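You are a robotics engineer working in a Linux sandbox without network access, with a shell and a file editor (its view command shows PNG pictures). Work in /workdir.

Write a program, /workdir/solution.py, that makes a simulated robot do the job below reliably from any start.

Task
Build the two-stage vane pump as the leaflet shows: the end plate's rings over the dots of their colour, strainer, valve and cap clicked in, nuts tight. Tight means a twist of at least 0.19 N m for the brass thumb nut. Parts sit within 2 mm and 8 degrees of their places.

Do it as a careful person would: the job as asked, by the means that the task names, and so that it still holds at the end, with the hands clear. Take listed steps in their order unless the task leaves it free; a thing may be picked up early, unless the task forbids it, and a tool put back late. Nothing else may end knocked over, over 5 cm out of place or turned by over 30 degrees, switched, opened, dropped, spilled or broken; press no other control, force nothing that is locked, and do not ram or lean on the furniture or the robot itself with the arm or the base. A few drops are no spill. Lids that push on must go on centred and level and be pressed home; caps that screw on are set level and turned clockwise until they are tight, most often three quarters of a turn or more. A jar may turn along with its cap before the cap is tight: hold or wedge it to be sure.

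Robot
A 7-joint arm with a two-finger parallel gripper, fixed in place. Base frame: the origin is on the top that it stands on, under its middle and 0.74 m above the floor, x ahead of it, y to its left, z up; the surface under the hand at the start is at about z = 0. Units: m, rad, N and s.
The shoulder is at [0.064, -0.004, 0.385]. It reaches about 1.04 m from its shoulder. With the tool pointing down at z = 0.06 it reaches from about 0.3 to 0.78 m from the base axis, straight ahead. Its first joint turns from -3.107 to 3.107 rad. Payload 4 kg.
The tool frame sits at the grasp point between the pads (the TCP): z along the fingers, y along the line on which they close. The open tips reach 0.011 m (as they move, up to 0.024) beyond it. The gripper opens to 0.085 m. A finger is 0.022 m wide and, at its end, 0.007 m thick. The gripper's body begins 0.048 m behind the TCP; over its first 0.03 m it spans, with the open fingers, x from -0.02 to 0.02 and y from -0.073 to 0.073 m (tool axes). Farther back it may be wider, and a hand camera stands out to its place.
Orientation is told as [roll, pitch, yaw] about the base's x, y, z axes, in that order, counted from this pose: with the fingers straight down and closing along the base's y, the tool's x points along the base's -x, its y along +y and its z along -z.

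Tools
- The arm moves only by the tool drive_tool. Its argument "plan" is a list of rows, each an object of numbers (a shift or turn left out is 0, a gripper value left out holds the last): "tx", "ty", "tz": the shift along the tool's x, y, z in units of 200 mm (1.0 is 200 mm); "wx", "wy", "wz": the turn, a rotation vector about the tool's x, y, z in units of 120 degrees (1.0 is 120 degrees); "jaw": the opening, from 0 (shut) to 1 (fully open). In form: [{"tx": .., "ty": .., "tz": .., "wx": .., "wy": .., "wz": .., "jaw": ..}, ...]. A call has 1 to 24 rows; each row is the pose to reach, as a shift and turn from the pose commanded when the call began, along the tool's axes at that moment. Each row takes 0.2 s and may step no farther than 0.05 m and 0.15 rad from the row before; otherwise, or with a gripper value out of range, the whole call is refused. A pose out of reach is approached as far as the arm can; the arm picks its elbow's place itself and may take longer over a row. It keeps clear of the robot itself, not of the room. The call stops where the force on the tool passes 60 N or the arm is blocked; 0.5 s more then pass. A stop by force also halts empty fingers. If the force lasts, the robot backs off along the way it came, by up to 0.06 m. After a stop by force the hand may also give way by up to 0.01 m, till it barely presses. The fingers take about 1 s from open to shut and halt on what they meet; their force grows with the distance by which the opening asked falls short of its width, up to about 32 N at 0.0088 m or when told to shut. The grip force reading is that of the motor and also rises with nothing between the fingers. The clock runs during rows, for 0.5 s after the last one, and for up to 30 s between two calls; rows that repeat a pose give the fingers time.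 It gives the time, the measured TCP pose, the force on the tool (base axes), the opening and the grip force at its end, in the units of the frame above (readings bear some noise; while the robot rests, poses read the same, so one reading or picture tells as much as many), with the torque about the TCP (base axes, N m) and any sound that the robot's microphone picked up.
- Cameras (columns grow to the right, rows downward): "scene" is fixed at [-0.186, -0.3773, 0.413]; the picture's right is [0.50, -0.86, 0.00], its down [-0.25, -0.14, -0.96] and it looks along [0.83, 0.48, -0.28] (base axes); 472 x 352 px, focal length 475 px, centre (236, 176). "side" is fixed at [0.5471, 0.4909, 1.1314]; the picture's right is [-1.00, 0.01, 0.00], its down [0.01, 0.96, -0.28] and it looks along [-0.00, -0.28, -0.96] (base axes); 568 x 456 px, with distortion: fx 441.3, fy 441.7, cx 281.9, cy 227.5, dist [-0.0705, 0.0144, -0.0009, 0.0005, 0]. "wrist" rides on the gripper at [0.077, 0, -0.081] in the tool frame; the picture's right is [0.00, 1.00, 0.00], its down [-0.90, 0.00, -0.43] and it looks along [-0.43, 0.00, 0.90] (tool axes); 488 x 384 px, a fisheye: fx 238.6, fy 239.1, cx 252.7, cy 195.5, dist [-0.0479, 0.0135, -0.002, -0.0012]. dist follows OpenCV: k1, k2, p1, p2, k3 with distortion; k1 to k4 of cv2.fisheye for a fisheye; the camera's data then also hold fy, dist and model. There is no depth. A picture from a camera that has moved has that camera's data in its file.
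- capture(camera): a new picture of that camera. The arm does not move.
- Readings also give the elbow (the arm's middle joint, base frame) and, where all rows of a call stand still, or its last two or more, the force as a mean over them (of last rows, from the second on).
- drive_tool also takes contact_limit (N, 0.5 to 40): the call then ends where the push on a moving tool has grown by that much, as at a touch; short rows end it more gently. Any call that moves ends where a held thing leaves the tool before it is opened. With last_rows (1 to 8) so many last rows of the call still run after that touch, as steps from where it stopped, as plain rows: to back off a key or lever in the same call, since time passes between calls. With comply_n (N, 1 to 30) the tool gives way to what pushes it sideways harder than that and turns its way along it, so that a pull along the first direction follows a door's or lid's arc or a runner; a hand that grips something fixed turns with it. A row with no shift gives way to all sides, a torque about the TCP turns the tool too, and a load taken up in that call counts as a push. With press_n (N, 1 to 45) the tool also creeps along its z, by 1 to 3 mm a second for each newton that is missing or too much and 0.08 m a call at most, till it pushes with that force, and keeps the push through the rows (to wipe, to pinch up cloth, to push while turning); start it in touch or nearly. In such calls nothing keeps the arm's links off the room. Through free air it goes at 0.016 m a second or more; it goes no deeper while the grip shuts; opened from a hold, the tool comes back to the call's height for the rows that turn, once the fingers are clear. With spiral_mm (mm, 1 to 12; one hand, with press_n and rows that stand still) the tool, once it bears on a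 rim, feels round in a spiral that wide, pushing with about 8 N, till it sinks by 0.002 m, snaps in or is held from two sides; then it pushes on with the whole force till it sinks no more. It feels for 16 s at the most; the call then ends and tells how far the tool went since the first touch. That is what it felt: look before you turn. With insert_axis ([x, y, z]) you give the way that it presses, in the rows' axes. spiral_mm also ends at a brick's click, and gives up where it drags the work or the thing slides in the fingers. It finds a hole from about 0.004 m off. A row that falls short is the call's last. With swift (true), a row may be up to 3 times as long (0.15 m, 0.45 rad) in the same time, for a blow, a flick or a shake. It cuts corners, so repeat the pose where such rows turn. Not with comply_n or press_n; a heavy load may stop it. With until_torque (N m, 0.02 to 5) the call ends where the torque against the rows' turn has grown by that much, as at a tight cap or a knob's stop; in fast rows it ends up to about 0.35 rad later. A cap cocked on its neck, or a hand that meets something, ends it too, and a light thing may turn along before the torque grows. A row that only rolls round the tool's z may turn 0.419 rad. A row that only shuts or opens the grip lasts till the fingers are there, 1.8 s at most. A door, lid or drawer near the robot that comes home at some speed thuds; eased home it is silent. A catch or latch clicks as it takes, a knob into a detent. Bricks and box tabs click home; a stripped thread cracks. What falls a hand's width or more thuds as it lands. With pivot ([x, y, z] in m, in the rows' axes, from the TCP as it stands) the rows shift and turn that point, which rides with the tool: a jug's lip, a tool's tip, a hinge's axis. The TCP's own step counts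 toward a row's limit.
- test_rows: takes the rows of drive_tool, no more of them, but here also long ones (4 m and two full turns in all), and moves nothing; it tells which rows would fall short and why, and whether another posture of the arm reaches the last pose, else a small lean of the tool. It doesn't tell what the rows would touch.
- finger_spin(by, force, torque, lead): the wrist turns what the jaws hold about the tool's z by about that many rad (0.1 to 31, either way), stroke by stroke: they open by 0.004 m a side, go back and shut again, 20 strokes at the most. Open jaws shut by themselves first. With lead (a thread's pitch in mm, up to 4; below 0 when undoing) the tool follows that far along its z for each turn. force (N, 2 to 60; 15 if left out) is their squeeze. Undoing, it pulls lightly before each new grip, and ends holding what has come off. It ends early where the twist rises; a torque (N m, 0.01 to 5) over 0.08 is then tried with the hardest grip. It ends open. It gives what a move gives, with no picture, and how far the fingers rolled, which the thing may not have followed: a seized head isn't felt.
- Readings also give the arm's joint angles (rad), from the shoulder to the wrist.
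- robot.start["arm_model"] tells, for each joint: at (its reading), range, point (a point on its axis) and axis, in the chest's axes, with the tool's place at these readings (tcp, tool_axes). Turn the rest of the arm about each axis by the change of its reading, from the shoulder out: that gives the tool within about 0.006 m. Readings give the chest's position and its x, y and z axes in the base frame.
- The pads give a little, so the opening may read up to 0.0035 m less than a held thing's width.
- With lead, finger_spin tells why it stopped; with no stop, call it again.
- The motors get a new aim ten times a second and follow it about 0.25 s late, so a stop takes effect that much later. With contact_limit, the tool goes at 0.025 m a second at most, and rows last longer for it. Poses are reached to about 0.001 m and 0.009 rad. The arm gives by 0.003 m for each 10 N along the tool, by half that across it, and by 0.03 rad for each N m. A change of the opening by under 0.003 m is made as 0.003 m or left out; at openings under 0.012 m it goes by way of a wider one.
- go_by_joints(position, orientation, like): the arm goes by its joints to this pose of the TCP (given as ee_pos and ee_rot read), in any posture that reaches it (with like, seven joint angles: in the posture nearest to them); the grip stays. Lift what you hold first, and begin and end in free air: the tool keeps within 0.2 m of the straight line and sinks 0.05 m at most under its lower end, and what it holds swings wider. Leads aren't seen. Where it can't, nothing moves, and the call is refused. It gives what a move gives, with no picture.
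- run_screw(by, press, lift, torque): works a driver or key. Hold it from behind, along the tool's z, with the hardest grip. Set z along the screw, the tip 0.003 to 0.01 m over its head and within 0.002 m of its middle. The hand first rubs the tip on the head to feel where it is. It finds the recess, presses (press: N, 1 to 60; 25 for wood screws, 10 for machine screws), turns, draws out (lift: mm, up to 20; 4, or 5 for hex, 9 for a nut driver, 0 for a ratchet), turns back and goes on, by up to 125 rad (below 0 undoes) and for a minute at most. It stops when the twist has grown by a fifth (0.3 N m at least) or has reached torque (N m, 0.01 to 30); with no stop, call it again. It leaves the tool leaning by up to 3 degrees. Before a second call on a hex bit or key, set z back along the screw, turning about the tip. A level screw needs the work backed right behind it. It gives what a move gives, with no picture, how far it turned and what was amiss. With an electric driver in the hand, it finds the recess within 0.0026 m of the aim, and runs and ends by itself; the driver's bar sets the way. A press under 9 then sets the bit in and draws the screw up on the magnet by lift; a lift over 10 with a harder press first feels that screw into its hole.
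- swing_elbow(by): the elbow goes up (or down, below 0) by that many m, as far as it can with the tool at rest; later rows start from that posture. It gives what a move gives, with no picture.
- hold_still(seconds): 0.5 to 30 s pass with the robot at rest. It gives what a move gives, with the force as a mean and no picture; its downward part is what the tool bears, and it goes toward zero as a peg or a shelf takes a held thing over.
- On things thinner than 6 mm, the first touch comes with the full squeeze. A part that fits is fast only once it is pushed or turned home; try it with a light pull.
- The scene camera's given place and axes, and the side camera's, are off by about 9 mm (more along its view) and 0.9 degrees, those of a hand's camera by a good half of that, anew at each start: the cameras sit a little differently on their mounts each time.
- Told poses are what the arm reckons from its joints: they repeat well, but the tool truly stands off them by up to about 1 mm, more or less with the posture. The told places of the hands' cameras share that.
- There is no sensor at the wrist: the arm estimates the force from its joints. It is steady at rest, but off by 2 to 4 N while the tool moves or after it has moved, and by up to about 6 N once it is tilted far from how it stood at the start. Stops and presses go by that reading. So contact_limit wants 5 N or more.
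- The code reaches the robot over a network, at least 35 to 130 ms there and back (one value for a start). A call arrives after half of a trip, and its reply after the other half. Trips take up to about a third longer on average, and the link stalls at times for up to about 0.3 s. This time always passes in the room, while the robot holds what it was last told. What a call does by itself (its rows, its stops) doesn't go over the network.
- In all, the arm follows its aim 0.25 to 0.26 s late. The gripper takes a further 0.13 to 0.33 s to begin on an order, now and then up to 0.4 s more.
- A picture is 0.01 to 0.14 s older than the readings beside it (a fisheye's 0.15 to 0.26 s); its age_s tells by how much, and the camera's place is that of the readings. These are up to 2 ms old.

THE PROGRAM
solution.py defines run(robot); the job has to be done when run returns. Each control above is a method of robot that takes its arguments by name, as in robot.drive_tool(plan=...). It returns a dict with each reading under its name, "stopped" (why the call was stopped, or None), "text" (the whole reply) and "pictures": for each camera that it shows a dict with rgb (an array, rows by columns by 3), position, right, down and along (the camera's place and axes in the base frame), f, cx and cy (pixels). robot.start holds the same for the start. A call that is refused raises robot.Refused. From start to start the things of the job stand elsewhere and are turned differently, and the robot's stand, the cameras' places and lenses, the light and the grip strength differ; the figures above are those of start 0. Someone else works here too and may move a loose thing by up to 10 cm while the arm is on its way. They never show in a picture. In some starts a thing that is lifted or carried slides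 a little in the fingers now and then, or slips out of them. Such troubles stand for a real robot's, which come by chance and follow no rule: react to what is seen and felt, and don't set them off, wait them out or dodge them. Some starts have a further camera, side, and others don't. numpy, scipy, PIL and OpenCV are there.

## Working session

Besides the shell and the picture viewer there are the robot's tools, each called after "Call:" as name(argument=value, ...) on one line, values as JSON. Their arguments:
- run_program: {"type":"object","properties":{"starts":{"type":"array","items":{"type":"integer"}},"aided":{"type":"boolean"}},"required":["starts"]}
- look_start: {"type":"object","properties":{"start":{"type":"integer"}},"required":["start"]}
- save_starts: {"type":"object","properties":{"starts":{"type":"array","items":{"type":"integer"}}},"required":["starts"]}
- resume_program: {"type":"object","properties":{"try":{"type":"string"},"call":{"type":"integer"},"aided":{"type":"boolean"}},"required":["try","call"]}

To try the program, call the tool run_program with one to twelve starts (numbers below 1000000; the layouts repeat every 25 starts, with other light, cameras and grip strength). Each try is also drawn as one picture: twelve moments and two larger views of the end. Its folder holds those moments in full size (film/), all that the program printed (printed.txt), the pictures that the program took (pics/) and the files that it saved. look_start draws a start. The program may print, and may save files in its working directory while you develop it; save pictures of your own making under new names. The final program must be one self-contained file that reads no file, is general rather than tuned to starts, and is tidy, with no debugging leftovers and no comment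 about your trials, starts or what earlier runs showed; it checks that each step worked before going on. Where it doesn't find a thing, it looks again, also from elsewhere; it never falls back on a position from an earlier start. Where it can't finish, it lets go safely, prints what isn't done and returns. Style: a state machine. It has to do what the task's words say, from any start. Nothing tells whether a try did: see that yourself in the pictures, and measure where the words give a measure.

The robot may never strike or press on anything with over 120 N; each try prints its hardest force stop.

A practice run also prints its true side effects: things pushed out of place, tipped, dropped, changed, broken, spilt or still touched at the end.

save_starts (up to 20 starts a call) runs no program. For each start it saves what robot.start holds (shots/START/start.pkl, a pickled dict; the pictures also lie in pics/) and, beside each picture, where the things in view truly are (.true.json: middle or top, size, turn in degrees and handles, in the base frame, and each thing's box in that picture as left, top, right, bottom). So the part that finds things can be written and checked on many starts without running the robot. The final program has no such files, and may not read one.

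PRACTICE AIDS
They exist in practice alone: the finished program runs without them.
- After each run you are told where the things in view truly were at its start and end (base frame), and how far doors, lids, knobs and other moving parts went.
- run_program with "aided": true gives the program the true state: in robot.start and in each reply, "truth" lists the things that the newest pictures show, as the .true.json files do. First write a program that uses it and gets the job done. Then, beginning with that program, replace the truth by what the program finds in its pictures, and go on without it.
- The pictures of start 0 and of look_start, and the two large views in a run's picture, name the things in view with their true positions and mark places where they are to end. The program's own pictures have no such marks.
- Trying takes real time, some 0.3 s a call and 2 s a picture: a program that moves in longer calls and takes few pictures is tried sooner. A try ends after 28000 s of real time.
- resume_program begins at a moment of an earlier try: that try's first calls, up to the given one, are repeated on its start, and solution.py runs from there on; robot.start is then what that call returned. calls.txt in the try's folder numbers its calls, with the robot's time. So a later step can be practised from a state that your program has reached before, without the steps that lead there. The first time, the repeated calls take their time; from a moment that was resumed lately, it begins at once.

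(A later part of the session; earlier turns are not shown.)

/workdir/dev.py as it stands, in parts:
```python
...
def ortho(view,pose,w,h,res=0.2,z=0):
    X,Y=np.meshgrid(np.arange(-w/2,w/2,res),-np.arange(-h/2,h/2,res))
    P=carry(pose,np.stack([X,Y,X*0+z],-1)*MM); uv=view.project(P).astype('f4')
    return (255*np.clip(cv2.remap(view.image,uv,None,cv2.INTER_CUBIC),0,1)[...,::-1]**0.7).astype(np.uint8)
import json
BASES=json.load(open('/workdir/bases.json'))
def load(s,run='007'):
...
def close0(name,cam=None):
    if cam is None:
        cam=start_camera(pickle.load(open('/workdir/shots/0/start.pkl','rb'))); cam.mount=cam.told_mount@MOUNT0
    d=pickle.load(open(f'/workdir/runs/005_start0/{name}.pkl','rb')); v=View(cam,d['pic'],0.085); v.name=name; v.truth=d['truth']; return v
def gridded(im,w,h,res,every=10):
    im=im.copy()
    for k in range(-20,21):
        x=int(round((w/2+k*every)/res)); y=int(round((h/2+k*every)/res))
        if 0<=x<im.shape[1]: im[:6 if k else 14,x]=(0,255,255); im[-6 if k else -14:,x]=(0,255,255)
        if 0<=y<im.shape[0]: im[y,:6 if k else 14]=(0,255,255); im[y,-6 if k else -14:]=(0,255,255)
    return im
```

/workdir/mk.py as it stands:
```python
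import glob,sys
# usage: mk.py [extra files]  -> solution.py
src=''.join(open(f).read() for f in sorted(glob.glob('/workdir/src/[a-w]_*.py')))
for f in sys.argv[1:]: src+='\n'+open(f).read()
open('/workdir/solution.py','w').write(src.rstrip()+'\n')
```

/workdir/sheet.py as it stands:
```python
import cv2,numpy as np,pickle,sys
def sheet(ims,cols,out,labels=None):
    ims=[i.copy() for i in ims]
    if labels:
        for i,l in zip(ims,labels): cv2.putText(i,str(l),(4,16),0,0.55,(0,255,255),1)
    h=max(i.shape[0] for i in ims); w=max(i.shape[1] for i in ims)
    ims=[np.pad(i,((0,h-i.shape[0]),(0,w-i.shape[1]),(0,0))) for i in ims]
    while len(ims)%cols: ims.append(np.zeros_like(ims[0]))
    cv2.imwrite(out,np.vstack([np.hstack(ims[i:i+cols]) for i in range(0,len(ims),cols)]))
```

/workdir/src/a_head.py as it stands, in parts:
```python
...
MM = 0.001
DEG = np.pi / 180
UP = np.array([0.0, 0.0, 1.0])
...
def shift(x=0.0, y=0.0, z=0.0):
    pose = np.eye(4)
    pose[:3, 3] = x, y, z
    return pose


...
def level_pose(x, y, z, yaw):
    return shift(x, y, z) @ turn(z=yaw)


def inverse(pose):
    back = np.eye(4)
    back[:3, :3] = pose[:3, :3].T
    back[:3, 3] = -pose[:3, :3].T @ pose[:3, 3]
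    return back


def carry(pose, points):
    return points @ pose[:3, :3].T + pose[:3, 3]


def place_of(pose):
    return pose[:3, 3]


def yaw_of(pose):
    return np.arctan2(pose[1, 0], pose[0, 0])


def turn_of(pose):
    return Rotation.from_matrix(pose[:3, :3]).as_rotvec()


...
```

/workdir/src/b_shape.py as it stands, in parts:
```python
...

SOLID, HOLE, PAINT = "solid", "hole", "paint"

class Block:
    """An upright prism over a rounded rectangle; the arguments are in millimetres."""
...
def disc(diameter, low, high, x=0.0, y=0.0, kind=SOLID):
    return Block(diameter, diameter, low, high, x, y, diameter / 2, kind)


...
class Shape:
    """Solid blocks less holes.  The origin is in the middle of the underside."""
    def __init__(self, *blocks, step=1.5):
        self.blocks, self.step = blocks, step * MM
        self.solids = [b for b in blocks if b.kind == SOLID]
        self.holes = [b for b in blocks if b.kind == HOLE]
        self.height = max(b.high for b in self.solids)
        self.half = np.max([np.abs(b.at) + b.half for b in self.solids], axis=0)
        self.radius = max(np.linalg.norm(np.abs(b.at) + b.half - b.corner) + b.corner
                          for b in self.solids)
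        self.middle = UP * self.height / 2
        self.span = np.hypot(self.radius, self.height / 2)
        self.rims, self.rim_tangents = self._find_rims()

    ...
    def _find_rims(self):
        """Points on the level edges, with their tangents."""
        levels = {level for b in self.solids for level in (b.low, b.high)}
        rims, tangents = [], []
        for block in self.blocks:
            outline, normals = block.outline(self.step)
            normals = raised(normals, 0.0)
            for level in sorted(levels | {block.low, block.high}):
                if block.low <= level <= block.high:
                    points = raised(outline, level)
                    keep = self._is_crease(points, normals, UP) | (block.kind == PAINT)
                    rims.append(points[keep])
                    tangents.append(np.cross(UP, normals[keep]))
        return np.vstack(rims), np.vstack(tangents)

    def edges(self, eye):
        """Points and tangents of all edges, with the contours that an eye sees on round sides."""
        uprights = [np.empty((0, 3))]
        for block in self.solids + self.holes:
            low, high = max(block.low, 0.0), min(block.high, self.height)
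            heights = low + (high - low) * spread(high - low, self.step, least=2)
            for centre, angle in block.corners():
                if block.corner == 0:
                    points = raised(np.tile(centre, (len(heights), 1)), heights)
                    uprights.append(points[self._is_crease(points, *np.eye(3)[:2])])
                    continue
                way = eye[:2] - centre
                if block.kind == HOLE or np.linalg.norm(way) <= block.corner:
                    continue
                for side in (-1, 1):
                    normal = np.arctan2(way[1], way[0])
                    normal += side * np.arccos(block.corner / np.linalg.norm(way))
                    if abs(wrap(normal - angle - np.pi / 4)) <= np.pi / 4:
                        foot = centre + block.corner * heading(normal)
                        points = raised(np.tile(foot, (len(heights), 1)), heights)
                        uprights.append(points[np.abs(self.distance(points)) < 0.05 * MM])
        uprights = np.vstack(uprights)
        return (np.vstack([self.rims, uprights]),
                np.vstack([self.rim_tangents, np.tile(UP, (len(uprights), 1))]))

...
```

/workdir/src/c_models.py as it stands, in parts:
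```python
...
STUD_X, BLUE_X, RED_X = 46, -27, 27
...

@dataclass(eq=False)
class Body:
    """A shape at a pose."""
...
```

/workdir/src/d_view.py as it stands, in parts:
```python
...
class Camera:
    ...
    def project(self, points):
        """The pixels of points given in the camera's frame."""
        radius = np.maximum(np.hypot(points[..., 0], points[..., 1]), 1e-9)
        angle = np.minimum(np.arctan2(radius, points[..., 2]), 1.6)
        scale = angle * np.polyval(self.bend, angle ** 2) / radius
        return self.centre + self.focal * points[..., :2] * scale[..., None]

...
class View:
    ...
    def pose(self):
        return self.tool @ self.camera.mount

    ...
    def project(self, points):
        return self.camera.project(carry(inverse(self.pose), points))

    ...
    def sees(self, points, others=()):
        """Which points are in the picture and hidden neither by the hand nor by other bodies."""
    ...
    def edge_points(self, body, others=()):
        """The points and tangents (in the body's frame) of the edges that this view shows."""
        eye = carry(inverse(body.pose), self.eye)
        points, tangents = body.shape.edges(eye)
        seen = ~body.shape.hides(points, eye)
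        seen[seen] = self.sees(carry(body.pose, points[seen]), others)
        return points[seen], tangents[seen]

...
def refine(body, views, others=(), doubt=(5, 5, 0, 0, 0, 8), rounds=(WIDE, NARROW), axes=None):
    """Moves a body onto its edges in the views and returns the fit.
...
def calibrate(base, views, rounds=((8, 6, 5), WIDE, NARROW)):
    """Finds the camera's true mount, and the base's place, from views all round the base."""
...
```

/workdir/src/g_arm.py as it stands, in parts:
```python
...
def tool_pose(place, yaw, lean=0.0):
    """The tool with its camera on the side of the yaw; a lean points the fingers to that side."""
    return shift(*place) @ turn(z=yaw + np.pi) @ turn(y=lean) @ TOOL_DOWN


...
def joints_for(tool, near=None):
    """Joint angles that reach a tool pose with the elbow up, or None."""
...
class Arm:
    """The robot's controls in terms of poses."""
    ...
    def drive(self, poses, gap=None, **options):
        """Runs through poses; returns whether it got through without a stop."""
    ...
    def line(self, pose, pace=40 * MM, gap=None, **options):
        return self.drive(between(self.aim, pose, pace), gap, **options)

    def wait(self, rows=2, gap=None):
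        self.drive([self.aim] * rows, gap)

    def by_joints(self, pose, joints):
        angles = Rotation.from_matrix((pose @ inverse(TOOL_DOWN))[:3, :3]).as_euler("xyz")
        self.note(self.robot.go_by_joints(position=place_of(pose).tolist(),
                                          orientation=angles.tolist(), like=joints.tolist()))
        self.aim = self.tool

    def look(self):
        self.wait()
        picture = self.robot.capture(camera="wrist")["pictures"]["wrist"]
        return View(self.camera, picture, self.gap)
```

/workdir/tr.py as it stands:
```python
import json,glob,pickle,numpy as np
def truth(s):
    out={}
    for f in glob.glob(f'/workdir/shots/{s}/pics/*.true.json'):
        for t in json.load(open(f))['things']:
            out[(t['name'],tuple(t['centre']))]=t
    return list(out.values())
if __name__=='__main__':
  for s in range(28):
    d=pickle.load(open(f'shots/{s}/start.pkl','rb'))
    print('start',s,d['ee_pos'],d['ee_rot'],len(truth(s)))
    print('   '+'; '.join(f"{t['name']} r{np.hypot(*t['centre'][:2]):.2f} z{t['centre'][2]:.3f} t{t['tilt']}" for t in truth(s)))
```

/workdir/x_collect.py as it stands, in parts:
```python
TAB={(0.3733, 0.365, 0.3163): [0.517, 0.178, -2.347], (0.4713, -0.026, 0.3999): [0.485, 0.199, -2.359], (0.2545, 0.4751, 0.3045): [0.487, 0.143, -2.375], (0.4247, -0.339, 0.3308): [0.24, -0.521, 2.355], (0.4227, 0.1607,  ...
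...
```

View /workdir/v/a.png

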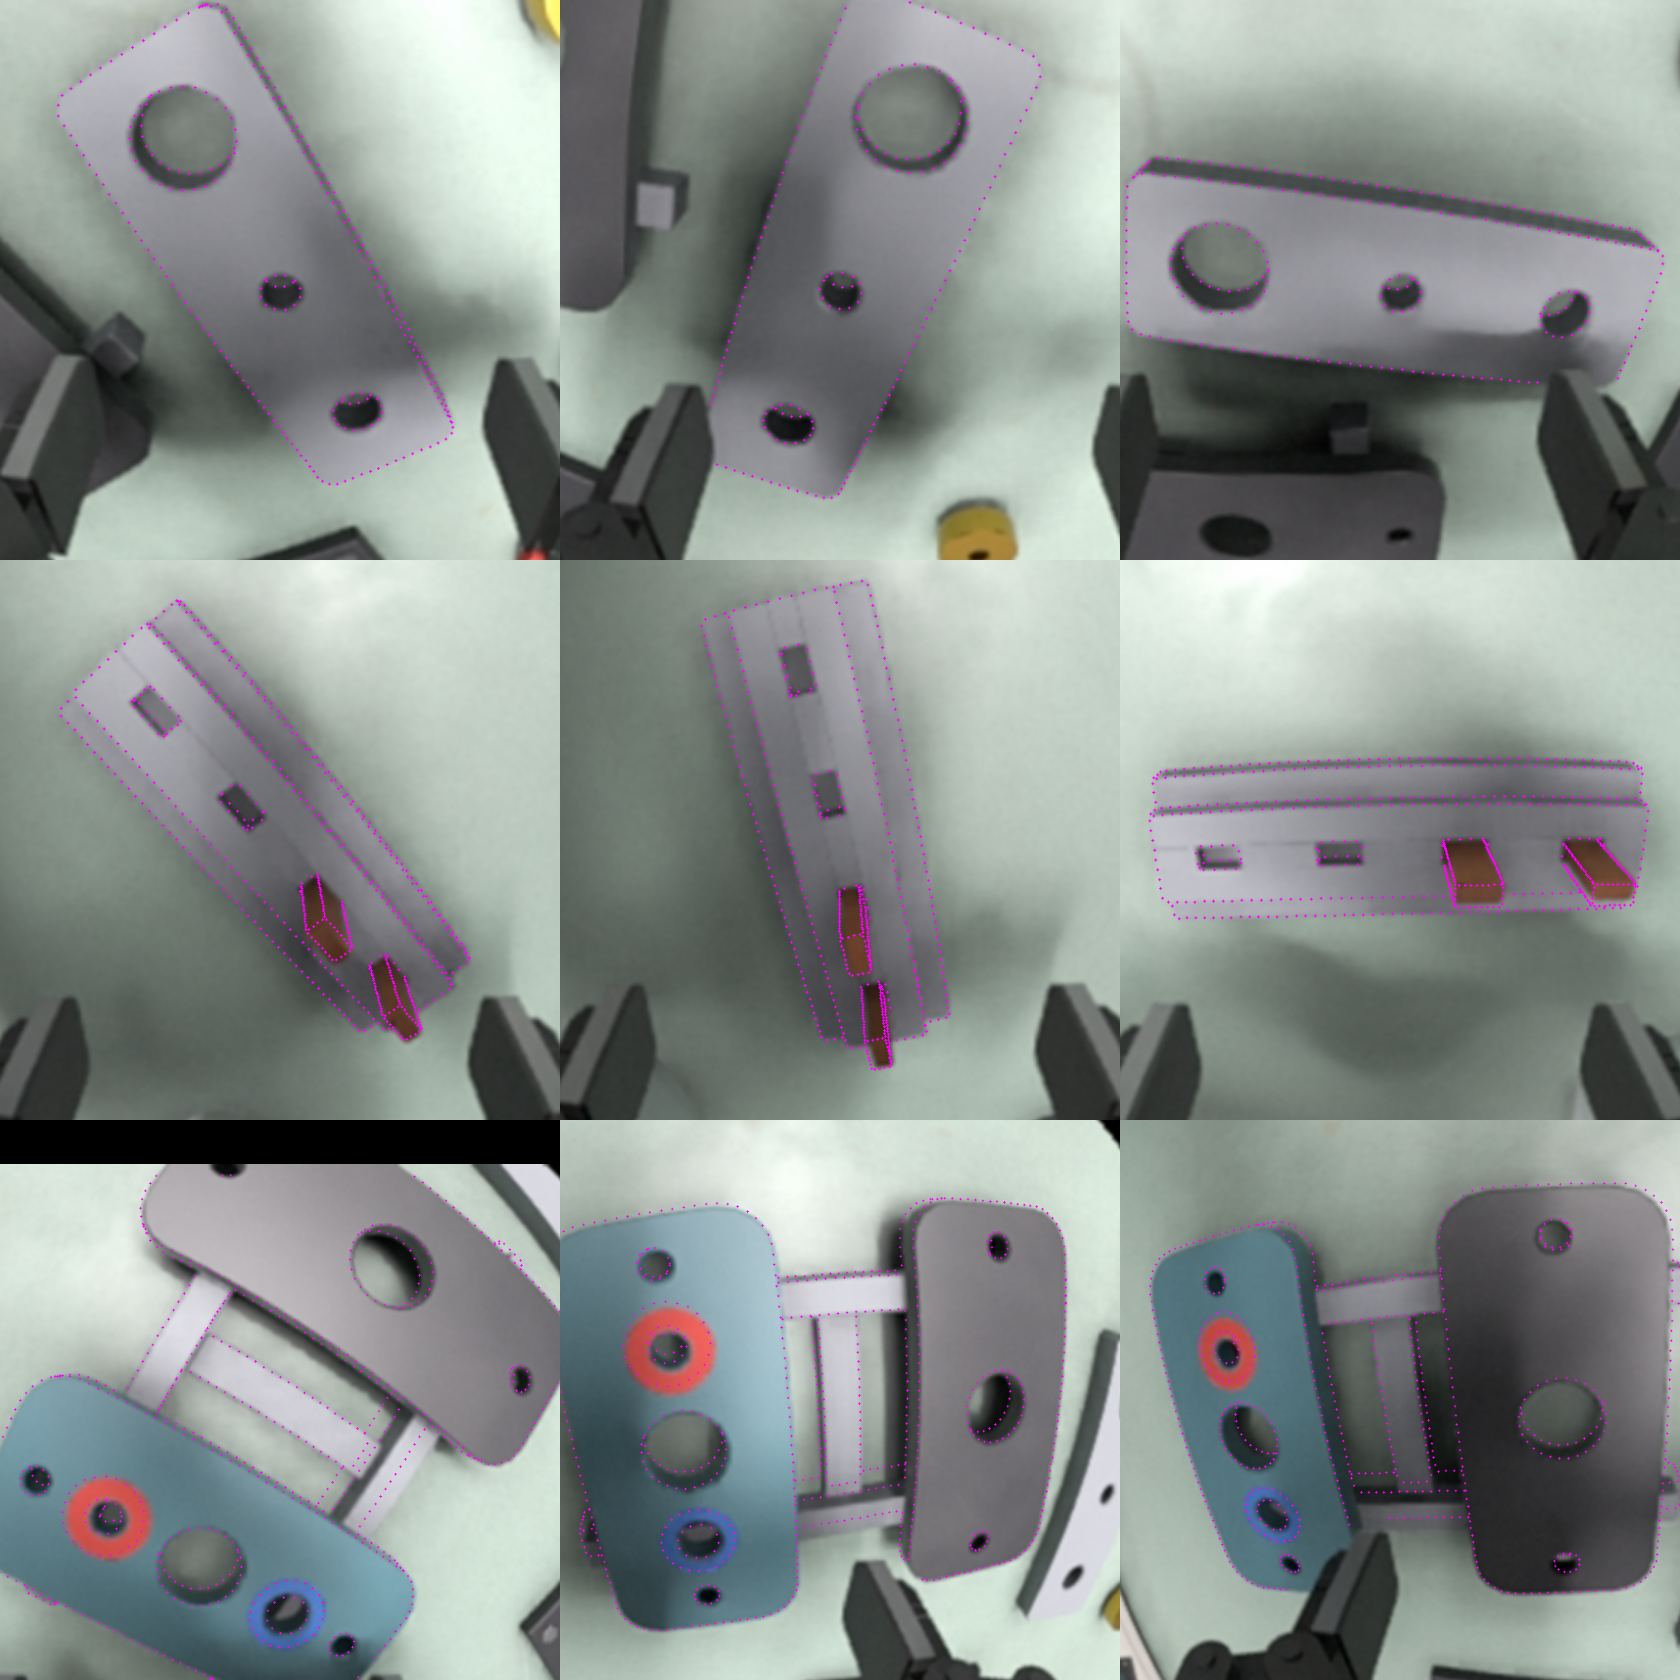

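```bash
cd /workdir; python3 - <<'E'
import re
p='src/b_shape.py'; s=open(p).read()
s=s.replace('SOLID, HOLE, PAINT = "solid", "hole", "paint"','SOLID, BEVEL, HOLE, PAINT = "solid", "bevel", "hole", "paint"')
s=s.replace('''        self.solids = [b for b in blocks if b.kind == SOLID]''','''        self.solids = [b for b in blocks if b.kind in (SOLID, BEVEL)]''')
s=s.replace('''                if block.low <= level <= block.high:
''','''                if (block.high if block.kind == BEVEL else block.low) <= level <= block.high:
''')
s=s.replace('''if block.kind == HOLE or np.linalg.norm(way) <= block.corner:''','''if block.kind != SOLID or np.linalg.norm(way) <= block.corner:''')
open(p,'w').write(s)
p='src/c_models.py'; s=open(p).read()
a=s.index('STUD_X,'); b=s.index('@dataclass(eq=False)')
s=s[:a]+'''STUD_X, PORT_X, SHAFT_Y, VANE_X = 46, 26, -2.6, 14.7


def slab(height, *more):
    """A layer of the pump's stack, with its two stud holes."""
    return Shape(Block(116, 53.8, 0, height, corner=12),
                 *(disc(7.2, -1, height + 1, x, kind=HOLE) for x in (-STUD_X, STUD_X)),
                 *more, step=2.5)


def stator(height):
    return slab(height, disc(42.6, -1, height + 1, kind=HOLE))


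def rotor(height):
    return Shape(disc(35.6, 0, height), Block(8.6, 11.6, -1, height + 1, kind=HOLE),
                 *(Block(12, 5.6, -1, height + 1, x, kind=HOLE) for x in (-15.1, 15.1)))


def plug(stem, head, height, bevel):
    return Shape(disc(stem, 0, 8), disc(head, 8, height - bevel),
                 disc(head - 2 * bevel, height - bevel, height, kind=BEVEL), step=1.2)


SHAPES = {
    "base": Shape(Block(170.4, 90.4, 0, 5.6), Block(115.7, 53.3, 5.6, 36.4, corner=12),
                  Block(8, 11, 36.4, 93.3, 0, SHAFT_Y),
                  *(disc(5.6, 36.4, 130.3, x) for x in (-STUD_X, STUD_X)), step=3),
    "valve holder": Shape(Block(124, 40, 0, 12, corner=4), disc(21.8, -1, 13, 40, kind=HOLE),
                          disc(9, -1, 13, 0, kind=HOLE), disc(12.6, -1, 13, -40, kind=HOLE),
                          step=2.5),
    "vane holder": Shape(Block(124, 39.6, 0, 8), Block(124, 23.8, 8, 14),
                         *(Block(11.2, 6.2, 8, 15, x, kind=HOLE) for x in (-45, -15, 15, 45)),
                         step=2.5),
    "plate rest": Shape(*(Block(8, 160, 0, 12, x) for x in (-34, 34)), Block(60, 12, 0, 6),
                        step=2.5),
    "tall rotor": rotor(29.4),
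    "short rotor": rotor(17.4),
    "tall stator": stator(30),
    "short stator": stator(18),
    "tall vane": Shape(Block(10, 4.9, 0, 29), step=1.2),
    "short vane": Shape(Block(10, 4.9, 0, 17), step=1.2),
    "middle plate": slab(8, disc(21.8, -1, 9, kind=HOLE)),
    "end plate": slab(10, disc(21.8, -1, 11, kind=HOLE), disc(12.7, -1, 11, -PORT_X, kind=HOLE),
                      disc(9.1, -1, 11, PORT_X, kind=HOLE),
                      *(disc(20.5, 10, 10, x, kind=PAINT) for x in (-PORT_X, PORT_X))),
    "cap": plug(20.6, 26.8, 18, 1.2),
    "valve": plug(7.9, 16.9, 22, 3),
    "strainer": plug(11.4, 16.8, 22, 0.8),
    "spacer": Shape(disc(14, 0, 16), disc(7, -1, 17, kind=HOLE), step=1.2),
    "nut": Shape(disc(14, 0, 3), disc(24.6, 3, 14), disc(6.3, -1, 15, kind=HOLE)),
}


'''+s[b:]
open(p,'w').write(s)
E
cat > x_exp.py <<'E'
exec(open('/workdir/x_collect.py').read().split('\n')[0])
import pickle,os
np.set_printoptions(precision=2,suppress=True,linewidth=200)
LOG=open('log.txt','w')
def say(*a): print(*a,file=LOG,flush=True)
def aimed(arm,target,dist,yaw,lean):
    T=tool_pose((0,0,0),yaw,lean); C=T@arm.camera.mount
    return shift(*(target-place_of(C)-dist*C[:3,2]))@T
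def go(arm,T):
    q=joints_for(T,arm.joints); arm.by_joints(T,q)
def err(arm,T): e=arm.tool@inverse(T); return np.r_[(place_of(arm.tool)-place_of(T))/MM,turn_of(e)*1000]
def run(robot):
    arm=Arm(robot); x,y,yaw=TAB[tuple(robot.start['ee_pos'])]; B=Body('base',level_pose(x,y,0,yaw))
    c=carry(B.pose,UP*0.05); views=[]
    for k,(dy,lean,dist) in enumerate([(-1.57,0.0,.25),(0,0.45,.25),(0,0,.23),(1.57,-0.45,.24),(1.57,0,.23)]):
        T=aimed(arm,c,dist,yaw+np.pi+dy,lean); t=arm.reply['clock']; go(arm,T); say('go',arm.reply['clock']-t,err(arm,T)); views.append(arm.look())
    f=calibrate(B,views); say('cal',f.values/np.repeat([MM,DEG,MM,DEG],3),f.spread/np.repeat([MM,DEG,MM,DEG],3),f.support)
    o=robot.capture(camera='wrist')
    pickle.dump(dict(mount=arm.camera.mount,cam=arm.camera,B=B.pose,truth=o['truth']),open('state.pkl','wb'))
    yaw=yaw_of(B.pose)+np.pi
    T=tool_pose(carry(B.pose,UP*0.19),yaw); go(arm,T); say('station',err(arm,T))
    arm.wait(6,gap=0.0); say('gap',arm.gap,arm.reply['finger_force'],err(arm,T))
    # small corrections
    for dz,dx,dy in ((-0.03,0,0),(-0.03,0.02,0),(-0.02,0,0.01)):
        G=shift(dx,dy,dz)@T
        arm.line(G); say('line',err(arm,G))
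        for k in range(4):
            arm.line(G@inverse(arm.tool)@arm.aim); say('   fix',err(arm,G),arm.force)
    # touch the shaft top
    G=tool_pose(carry(B.pose,np.array([0,-2.6,93.3+24.4+6])*MM),yaw); arm.line(G); say('above',err(arm,G),arm.force)
    arm.line(shift(z=-0.012)@G,pace=2*MM,contact_limit=5); say(arm.reply['text']); say('touch',err(arm,G))
    arm.wait(3); say('rest',err(arm,G),arm.force)
    arm.line(G); say('back',err(arm,G),arm.force)
    arm.drive([arm.aim]*3,press_n=10); say(arm.reply['text']); say('press',err(arm,G))
    arm.wait(3); say('rest',err(arm,G),arm.force)
    arm.drive([arm.aim]*3,press_n=25); say(arm.reply['text']); say('press',err(arm,G))
    arm.wait(3); say('rest',err(arm,G),arm.force)
    arm.line(G); say('back',err(arm,G),arm.force)
    arm.line(T); say('back',err(arm,T),arm.force)
    say(os.path.exists('/workdir/bases.json'),robot.start['text'])
E
python3 - <<'E'
s=open('/workdir/x_exp.py').read().split('\n',1)[1]
open('/workdir/x_tab.py','w').write(open('/workdir/x_collect.py').read().split('\n')[0]+'\n')
open('/workdir/x_exp.py','w').write(s)
E
python3 mk.py x_tab.py x_exp.py
```

```text
(no output)
```

Call:
run_program(starts=[19], aided=true)

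```text
start 19: the program crashed; ended at 31 s after 16 calls; force stops 0; side effects: none; picture: runs/008_start19/film.png
truly, at the start (base frame, m): tall stator middle [0.56, 0.058, 0.015], turned 77.0 degrees; tall rotor middle [0.559, 0.372, 0.015], turned 84.0 degrees; tall vane middle [0.482, 0.303, 0.023], turned -141.0 degrees; tall vane middle [0.458, 0.284, 0.023], turned -141.0 degrees; middle plate middle [0.297, -0.085, 0.016], turned -135.0 degrees; short stator middle [0.715, 0.18, 0.009], turned 136.0 degrees; short rotor middle [0.385, 0.153, 0.009], turned -49.0 degrees; short vane middle [0.483, -0.052, 0.009], turned -51.0 degrees; short vane middle [0.435, 0.356, 0.009], turned -140.0 degrees; end plate middle [0.361, -0.149, 0.017], turned -135.0 degrees; steel spacer middle [0.4, -0.215, 0.008], turned -180.0 degrees; steel spacer middle [0.237, -0.295, 0.008], turned 17.0 degrees; inlet strainer middle [0.456, -0.017, 0.009], turned 174.0 degrees; exhaust valve middle [0.417, -0.063, 0.009], turned -121.0 degrees; shaft cap middle [0.502, -0.09, 0.009], turned 2.0 degrees; brass thumb nut middle [0.293, -0.22, 0.007], turned 144.0 degrees
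truly, at the end (base frame, m): tall stator middle [0.56, 0.058, 0.015], turned 77.0 degrees; tall rotor middle [0.559, 0.372, 0.015], turned 84.0 degrees; tall vane middle [0.482, 0.303, 0.023], turned -141.0 degrees; tall vane middle [0.458, 0.284, 0.023], turned -141.0 degrees; middle plate middle [0.297, -0.085, 0.016], turned -135.0 degrees; short stator middle [0.715, 0.18, 0.009], turned 136.0 degrees; short rotor middle [0.385, 0.153, 0.009], turned -49.0 degrees; short vane middle [0.483, -0.052, 0.009], turned -51.0 degrees; short vane middle [0.435, 0.356, 0.009], turned -140.0 degrees; end plate middle [0.361, -0.149, 0.017], turned -135.0 degrees; steel spacer middle [0.4, -0.215, 0.008], turned -180.0 degrees; steel spacer middle [0.237, -0.295, 0.008], turned 17.0 degrees; inlet strainer middle [0.456, -0.017, 0.009], turned 174.0 degrees; exhaust valve middle [0.417, -0.063, 0.009], turned -121.0 degrees; shaft cap middle [0.502, -0.09, 0.009], turned 2.0 degrees; brass thumb nut middle [0.293, -0.22, 0.007], turned 144.0 degrees
Traceback (most recent call last):
  File "solution.py", line 724, in run
    pickle.dump(dict(mount=arm.camera.mount,cam=arm.camera,B=B.pose,truth=o['truth']),open('state.pkl','wb'))
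    ~~~~~~~~~~~^^^^^^^^^^^^^^^^^^^^^^^^^^^^^^^^^^^^^^^^^^^^^^^^^^^^^^^^^^^^^^^^^^^^^^^^^^^^^^^^^^^^^^^^^^^^^^
_pickle.PicklingError: Can't pickle <class '<run_path>.Camera'>: import of module '<run_path>' failed
```

```bash
cd /workdir; cat >> x_tab.py <<'E'
import sys,types
def register():
    m=types.ModuleType(Body.__module__); m.__dict__.update(globals()); sys.modules[Body.__module__]=m
E
sed -i 's/^def run(robot):/def run(robot):\n    register()/' x_exp.py; python3 mk.py x_tab.py x_exp.py; cat runs/008_start19/log.txt
```

```text
go 5.1 [-0.11  0.81  0.07 -4.24 -0.12  1.81]
go 5.699999999999999 [-0.    0.06  0.6  -0.    0.    0.  ]
go 5.600000000000001 [ 0.18 -0.05 -0.07  0.07 -2.83 -2.  ]
go 4.099999999999998 [-0.75  0.05 -0.48  0.   -0.   -1.  ]
go 5.599999999999998 [ 0.04  0.17 -0.77  1.38  1.45 -3.  ]
cal [-3.95  3.91 -7.77  0.03  0.13  0.4  -6.8  -1.3   0.29 -0.06  0.03 -1.5 ] [0.37 0.36 0.22 0.07 0.09 0.16 0.07 0.06 0.21 0.06 0.05 0.18] 0.7929598262216043
```

Call:
run_program(starts=[19], aided=true)

```text
start 19: the program ran to its end; ended at 61 s after 43 calls; force stops 0; side effects: none; picture: runs/009_start19/film.png
truly, at the start (base frame, m): tall stator middle [0.56, 0.058, 0.015], turned 77.0 degrees; tall rotor middle [0.559, 0.372, 0.015], turned 84.0 degrees; tall vane middle [0.482, 0.303, 0.023], turned -141.0 degrees; tall vane middle [0.458, 0.284, 0.023], turned -141.0 degrees; middle plate middle [0.297, -0.085, 0.016], turned -135.0 degrees; short stator middle [0.715, 0.18, 0.009], turned 136.0 degrees; short rotor middle [0.385, 0.153, 0.009], turned -49.0 degrees; short vane middle [0.483, -0.052, 0.009], turned -51.0 degrees; short vane middle [0.435, 0.356, 0.009], turned -140.0 degrees; end plate middle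 [0.361, -0.149, 0.017], turned -135.0 degrees; steel spacer middle [0.4, -0.215, 0.008], turned -180.0 degrees; steel spacer middle [0.237, -0.295, 0.008], turned 17.0 degrees; inlet strainer middle [0.456, -0.017, 0.009], turned 174.0 degrees; exhaust valve middle [0.417, -0.063, 0.009], turned -121.0 degrees; shaft cap middle [0.502, -0.09, 0.009], turned 2.0 degrees; brass thumb nut middle [0.293, -0.22, 0.007], turned 144.0 degrees
truly, at the end (base frame, m): tall stator middle [0.56, 0.058, 0.015], turned 77.0 degrees; tall rotor middle [0.559, 0.372, 0.015], turned 84.0 degrees; tall vane middle [0.482, 0.303, 0.023], turned -141.0 degrees; tall vane middle [0.458, 0.284, 0.023], turned -141.0 degrees; middle plate middle [0.297, -0.085, 0.016], turned -135.0 degrees; short stator middle [0.715, 0.18, 0.009], turned 136.0 degrees; short rotor middle [0.385, 0.153, 0.009], turned -49.0 degrees; short vane middle [0.483, -0.052, 0.009], turned -51.0 degrees; short vane middle [0.435, 0.356, 0.009], turned -140.0 degrees; end plate middle [0.361, -0.149, 0.017], turned -135.0 degrees; steel spacer middle [0.4, -0.215, 0.008], turned -180.0 degrees; steel spacer middle [0.237, -0.295, 0.008], turned 17.0 degrees; inlet strainer middle [0.456, -0.017, 0.009], turned 174.0 degrees; exhaust valve middle [0.417, -0.063, 0.009], turned -121.0 degrees; shaft cap middle [0.502, -0.09, 0.009], turned 2.0 degrees; brass thumb nut middle [0.293, -0.22, 0.007], turned 144.0 degrees
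```

```bash
cd /workdir; cat runs/009_start19/log.txt; cat runs/009_start19/calls.txt | cut -c1-150 | head -24
```

```text
go 5.0 [ 0.19  0.21 -0.03 -3.55  0.62 -3.19]
go 5.699999999999999 [-0.4   0.46  0.4  -0.94  3.37  1.87]
go 5.600000000000001 [-0.02  0.35 -0.47 -1.3  -4.28 -0.  ]
go 4.099999999999998 [-0.35 -0.05 -0.48  0.69  0.73  2.  ]
go 5.599999999999998 [ 0.14 -0.23 -0.07 -1.53  4.2   2.  ]
cal [-3.9   4.35 -8.02  0.09  0.13  0.4  -6.73 -1.27  0.54 -0.09  0.03 -1.56] [0.38 0.36 0.23 0.07 0.09 0.16 0.07 0.06 0.21 0.06 0.05 0.18] 0.7853776127183764
station [-0.14 -0.17 -0.04  0.71  0.71 -2.8 ]
gap 0.0 21.1 [-0.14 -0.17 -0.14  0.71  0.71 -2.8 ]
line [ 0.56 -0.17  0.16 -0.7   2.12 -2.8 ]
   fix [-0.54  0.53 -0.04  1.41  1.42  6.2 ] [-1.1 -0.4 -0.8]
   fix [-0.14 -0.17 -0.14 -4.96 -4.94 -0.8 ] [-1.2 -0.5 -0.5]
   fix [ 0.36 -0.27  0.06  0.    0.   -2.8 ] [-1.4 -0.4 -0.8]
   fix [ 0.06 -0.27 -0.14  1.42  1.41 -0.8 ] [-1.4 -0.4 -0.8]
line [ 0.06  0.13 -0.54  1.42  1.41 -0.8 ]
   fix [ 0.46  0.13  0.16  1.42  1.41 -0.8 ] [-1.9 -0.3 -0.8]
   fix [-0.04 -0.37  0.06 -3.53 -3.54  5.2 ] [-1.6 -0.1 -1.1]
   fix [ 0.06 -0.27  0.06 -2.12 -2.12  5.2 ] [-1.5 -0.1 -1. ]
   fix [-0.54  0.23  0.06  3.55  3.52 -4.8 ] [-1.5 -0.7 -1.2]
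line [-0.14 -0.57 -0.14 -3.53 -3.54  4.2 ]
   fix [ 0.36  0.33  0.16  2.13  2.12 -3.8 ] [ 0.2 -0.8 -1.1]
   fix [0.56 0.43 0.26 2.83 2.83 4.2 ] [ 0.1 -0.4 -0.9]
   fix [-0.44 -0.37 -1.04 -3.55 -3.52 -4.8 ] [ 0.6 -0.4  0.1]
   fix [-0.34 -0.17  0.06  2.12  2.12  4.2 ] [-0.1 -0.2  0. ]
above [ 0.54  0.09 -0.94  3.53  3.54  4.2 ] [-1.3 -1.7  0.1]
clock: 53.1
ee_pos: [0.4157, 0.0656, 0.1208]
ee_rot: [-0.003, 0.0, -2.353]
ft_force: [-1.7, -1.9, 0.3]
ft_torque: [0.35, -0.22, 0.04]
finger_gap: 0.0
finger_force: 21.6
joint angles: [0.169, 0.634, -0.007, 2.14, 0.003, 0.368, 0.611]
elbow: [0.3071, 0.0369, 0.724]
joints allow a turn about the tool's z of: [4.887, -3.665]
chest position: [0.0, 0.0001, 0.3848]
chest axes: [[1.0, 0.0, 0.0], [0.0, 1.0, 0.0], [0.0, 0.0, 1.0]]
stopped in row 4: the force on the tool changed by as much as was asked; the commanded pose now lies on the row's line, as far along as the tool got
touch [ 0.74  0.19 -3.44  2.12  2.12  4.2 ]
rest [ 0.74  0.19 -3.44  2.12  2.12  4.2 ] [-1.6 -2.   0. ]
back [-0.96 -0.41  0.16 -2.13 -2.12 -2.8 ] [-1.7 -1.2  0.3]
clock: 56.2
ee_pos: [0.4145, 0.0649, 0.1207]
ee_rot: [0.005, 0.002, -2.361]
ft_force: [-4.1, -1.6, 13.1]
mean force: [-3.15, -1.42, 8.24]
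ft_torque: [0.27, -0.12, 0.07]
finger_gap: 0.0
finger_force: 21.6
joint angles: [0.182, 0.632, 0.003, 2.149, 0.003, 0.358, 0.597]
elbow: [0.3049, 0.0401, 0.724]
joints allow a turn about the tool's z of: [4.887, -3.665]
chest position: [-0.0001, 0.0001, 0.3848]
chest axes: [[1.0, 0.0, 0.0002], [0.0, 1.0, 0.0], [-0.0002, 0.0, 1.0]]
press [-0.46 -0.51 -3.54 -2.14 -4.94 -3.81]
rest [-0.46 -0.51 -3.54 -2.14 -4.94 -3.81] [-4.1 -1.6 13.1]
clock: 58.5
ee_pos: [0.4145, 0.0649, 0.1207]
ee_rot: [0.005, 0.002, -2.361]
ft_force: [-6.6, -2.2, 25.3]
mean force: [-6.21, -2.08, 23.01]
ft_torque: [0.26, -0.07, 0.06]
finger_gap: 0.0
finger_force: 21.0
joint angles: [0.182, 0.632, 0.002, 2.15, 0.005, 0.356, 0.597]
elbow: [0.3049, 0.0401, 0.724]
joints allow a turn about the tool's z of: [4.887, -3.665]
chest position: [-0.0001, 0.0001, 0.3848]
chest axes: [[1.0, 0.0, 0.0003], [0.0, 1.0, 0.0001], [-0.0003, -0.0001, 1.0]]
press [-0.46 -0.51 -3.54 -2.14 -4.94 -3.81]
rest [-0.46 -0.51 -3.54 -2.14 -4.94 -3.81] [-6.6 -2.1 25.3]
back [-0.26 -0.61 -3.54  2.83  2.83  2.2 ] [-6.6 -3.6 18.9]
back [ 0.26  0.73 -9.84  2.12 -2.12  2.2 ] [-0.5 -0.6  0.1]
True clock: 0.0
ee_pos: [0.4577, -0.2934, 0.3928]
ee_rot: [0.0, 0.0, 0.0]
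ft_force: [0.0, 0.0, 0.0]
ft_torque: [0.0, 0.0, 0.0]
finger_gap: 0.0851
finger_force: 0.1
joint angles: [-0.379, 0.469, 0.426, 1.318, -0.19, 1.395, -2.346]
elbow: [0.2371, -0.077, 0.759]
chest position: [0.0, 0.0001, 0.3848]
chest axes: [[1.0, -0.0002, 0.0], [0.0002, 1.0, 0.0], [0.0, 0.0, 1.0]]
1 5.0 s go_by_joints
2 6.0 s drive_tool
3 6.0 s capture
4 11.7 s go_by_joints
5 12.7 s drive_tool
6 12.7 s capture
7 18.3 s go_by_joints
8 19.3 s drive_tool
9 19.4 s capture
10 23.4 s go_by_joints
11 24.3 s drive_tool
12 24.4 s capture
13 29.9 s go_by_joints
14 30.9 s drive_tool
15 30.9 s capture
16 31.3 s capture
17 36.5 s go_by_joints
18 39.6 s drive_tool
19 40.4 s drive_tool
20 41.1 s drive_tool
21 41.9 s drive_tool
22 42.6 s drive_tool
23 43.4 s drive_tool
24 44.1 s drive_tool
```

```bash
cd /workdir; cat > t12.py <<'E'
from dev import *
cam,vs,tr=load(0); cal=[v for k,v in vs.items() if k.startswith('cal')]
B=Body('base',level_pose(*BASES['0'][:2],0,BASES['0'][2])); calibrate(B,cal)
def crop(v,c,h=32,scale=6):
    uv=v.project(np.array(c)); im=(255*v.image[...,::-1]**0.7).astype(np.uint8)
    M=np.array([[scale,0,scale*(h-uv[0])],[0,scale,scale*(h-uv[1])]]); im=cv2.warpAffine(im,M,(2*h*scale,2*h*scale),flags=cv2.INTER_CUBIC)
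    P,_=v.edge_points(B)
    for u in (v.project(carry(B.pose,P))-uv+h)*scale: cv2.circle(im,(int(round(u[0])),int(round(u[1]))),1,(255,0,255),-1)
    return im
ims=[]
for k in range(6):
    v=close0(f'base{k}'); B0=B.pose.copy(); refine(B,[v],doubt=(2,2,2,.5,.5,.5))
    for p in ([0,-2.6,90],[46,0,127]):
        c=carry(B.pose,np.array(p)*MM); print(k,np.linalg.norm(c-v.eye)); ims.append(crop(v,c,25,8))
    B.pose=B0
sheet(ims,4,'v/a.png')
E
python3 t12.py
```

```text
0 0.1652315663992304
0 0.15330063372981095
1 0.16374089218278026
1 0.13671051668993772
2 0.1644304566958695
2 0.12129833823443127
3 0.16579896807657585
3 0.11455850582405325
4 0.16731517219999723
4 0.11896151328424169
5 0.1733150526954936
5 0.12599633993564305
```

View /workdir/v/a.png

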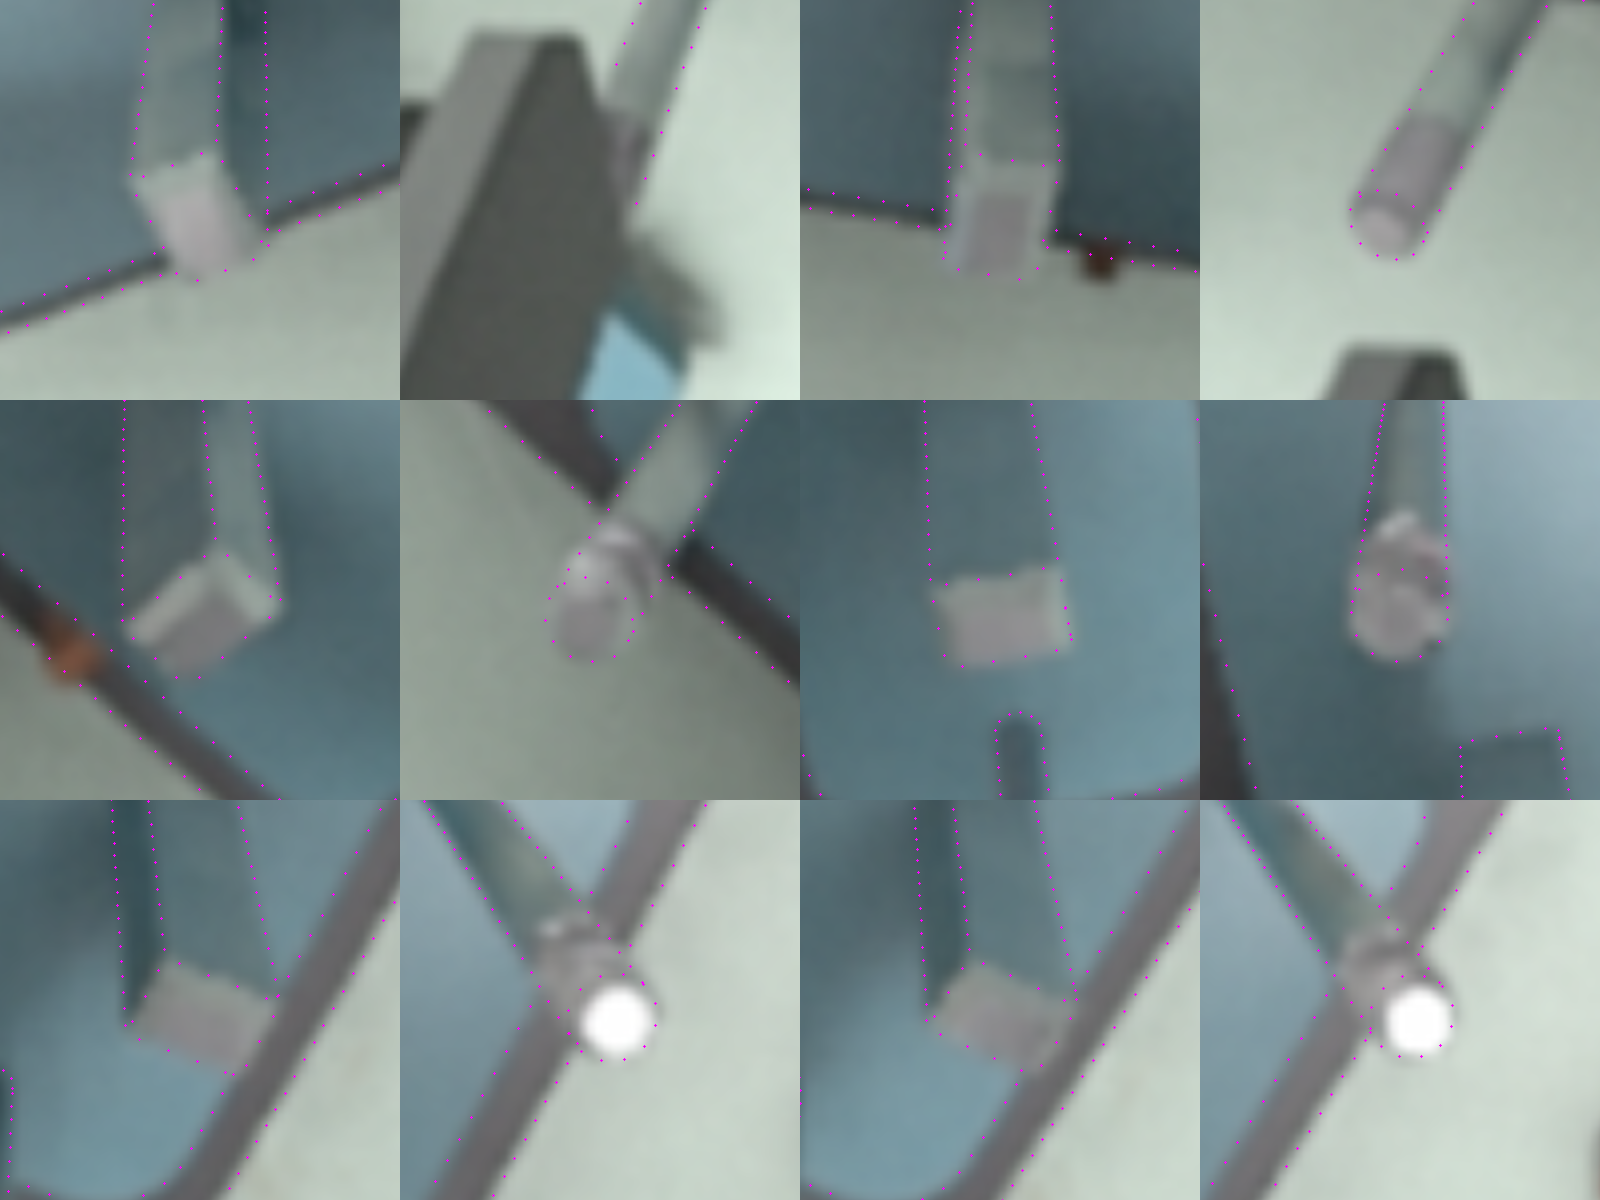

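```bash
cd /workdir; ls runs/009_start19/film shots/13/pics shots/24/pics; python3 - <<'E'
import cv2,glob
from sheet import sheet
ims=[cv2.imread(f) for f in sorted(glob.glob('runs/009_start19/film/*'))]
print([i.shape for i in ims])
side=[cv2.imread(f) for s in (13,24,1,21,22,3,23,5) for f in glob.glob(f'shots/{s}/pics/*side.png')]
print(len(side))
sheet([cv2.resize(i,(568,456)) for i in ims[5:6]+ims[-1:]+side[:4]],3,'v/a.png')
E
```

```text
runs/009_start19/film:
00_0s.png
01_5s.png
02_12s.png
03_18s.png
04_23s.png
05_30s.png
06_36s.png
07_42s.png
08_47s.png
09_53s.png
10_58s.png
11_61s.png

shots/13/pics:
000_scene.json
000_scene.png
000_scene.true.json
000_side.json
000_side.png
000_side.true.json
000_wrist.json
000_wrist.png
000_wrist.true.json

shots/24/pics:
000_scene.json
000_scene.png
000_scene.true.json
000_side.json
000_side.png
000_side.true.json
000_wrist.json
000_wrist.png
000_wrist.true.json
[(400, 640, 3), (400, 640, 3), (400, 640, 3), (400, 640, 3), (400, 640, 3), (400, 640, 3), (400, 640, 3), (400, 640, 3), (400, 640, 3), (400, 640, 3), (400, 640, 3), (400, 640, 3)]
8
```

View /workdir/v/a.png

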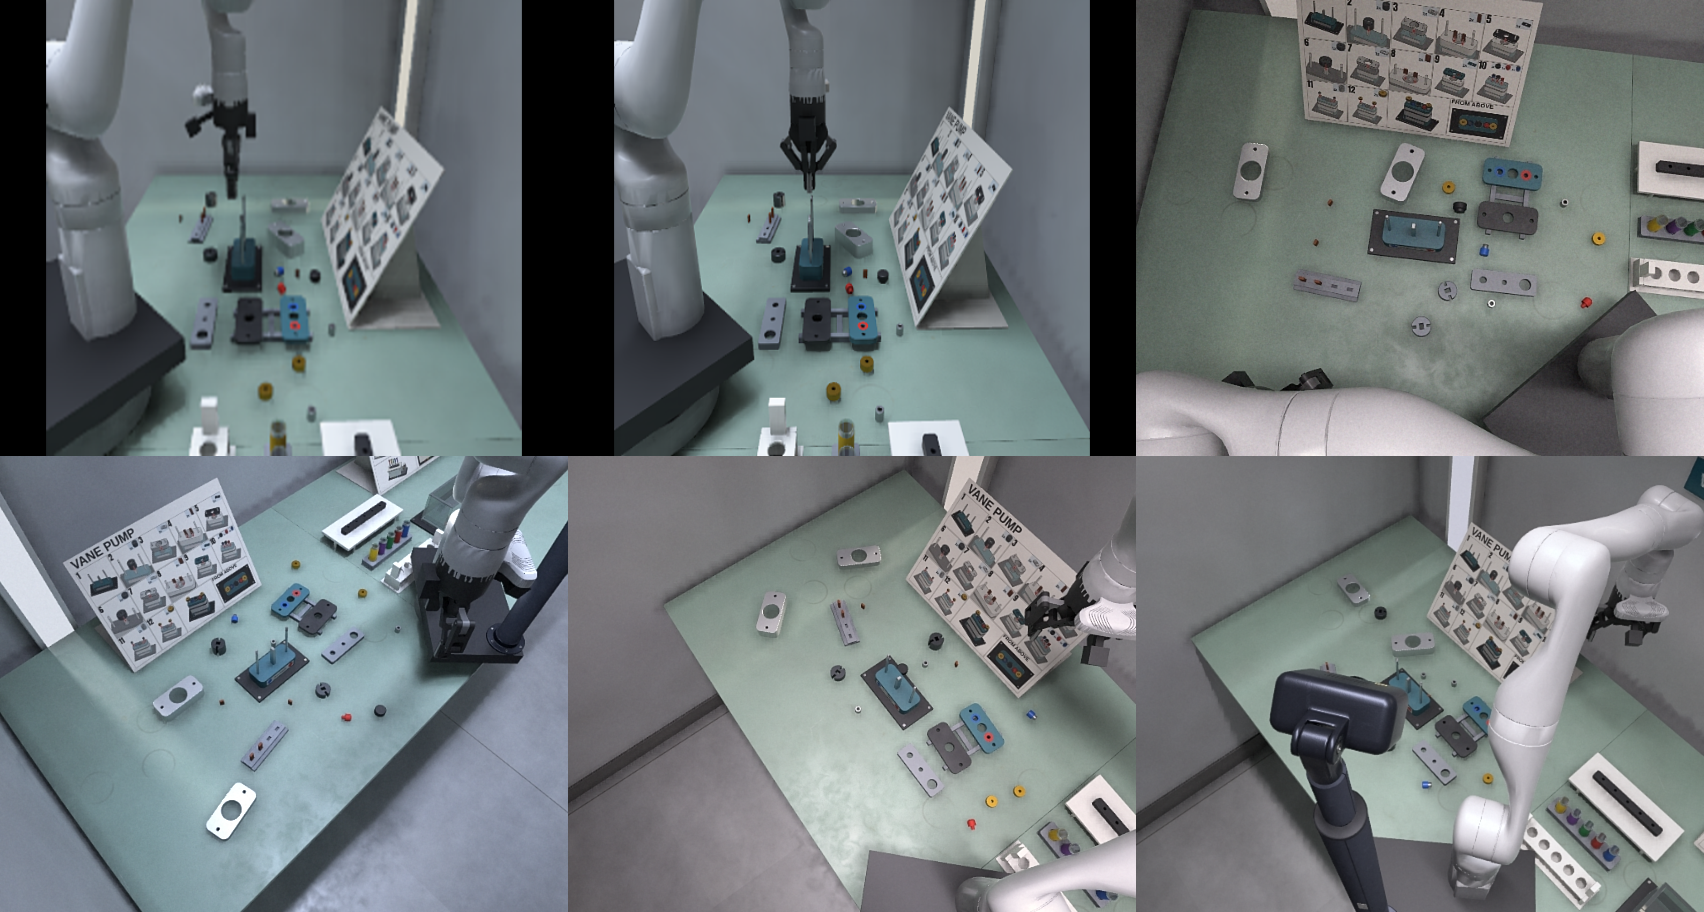

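```bash
cd /workdir; python3 - <<'E'
p='src/c_models.py'; s=open(p).read()
s=s.replace('''                  Block(8, 11, 36.4, 93.3, 0, SHAFT_Y),
''','''                  Block(8, 11, 36.4, 93.3, 0, SHAFT_Y), Block(5, 8, 93.3, 96, 0, SHAFT_Y, 0, BEVEL),
''')
open(p,'w').write(s)
E
cat > t13.py <<'E'
from dev import *
ims=[]
for s in (13,23,1):
    cam,vs,tr=load(s); cal=[v for k,v in vs.items() if k.startswith('cal')]
    B=Body('base',level_pose(*BASES[str(s)][:2],0,BASES[str(s)][2])); calibrate(B,cal)
    pts=np.array([[0.16,y,0.1] for y in np.linspace(-.15,.15,9)])
    best=sorted(vs.values(),key=lambda v:-v.sees(pts).sum())[:2]
    for v in best: ims.append(gridded(ortho(v,shift(0.1,0,0),500,500,1,100),500,500,1,50))
sheet(ims,3,'v/a.png')
E
python3 t13.py
```

```text
(no output)
```

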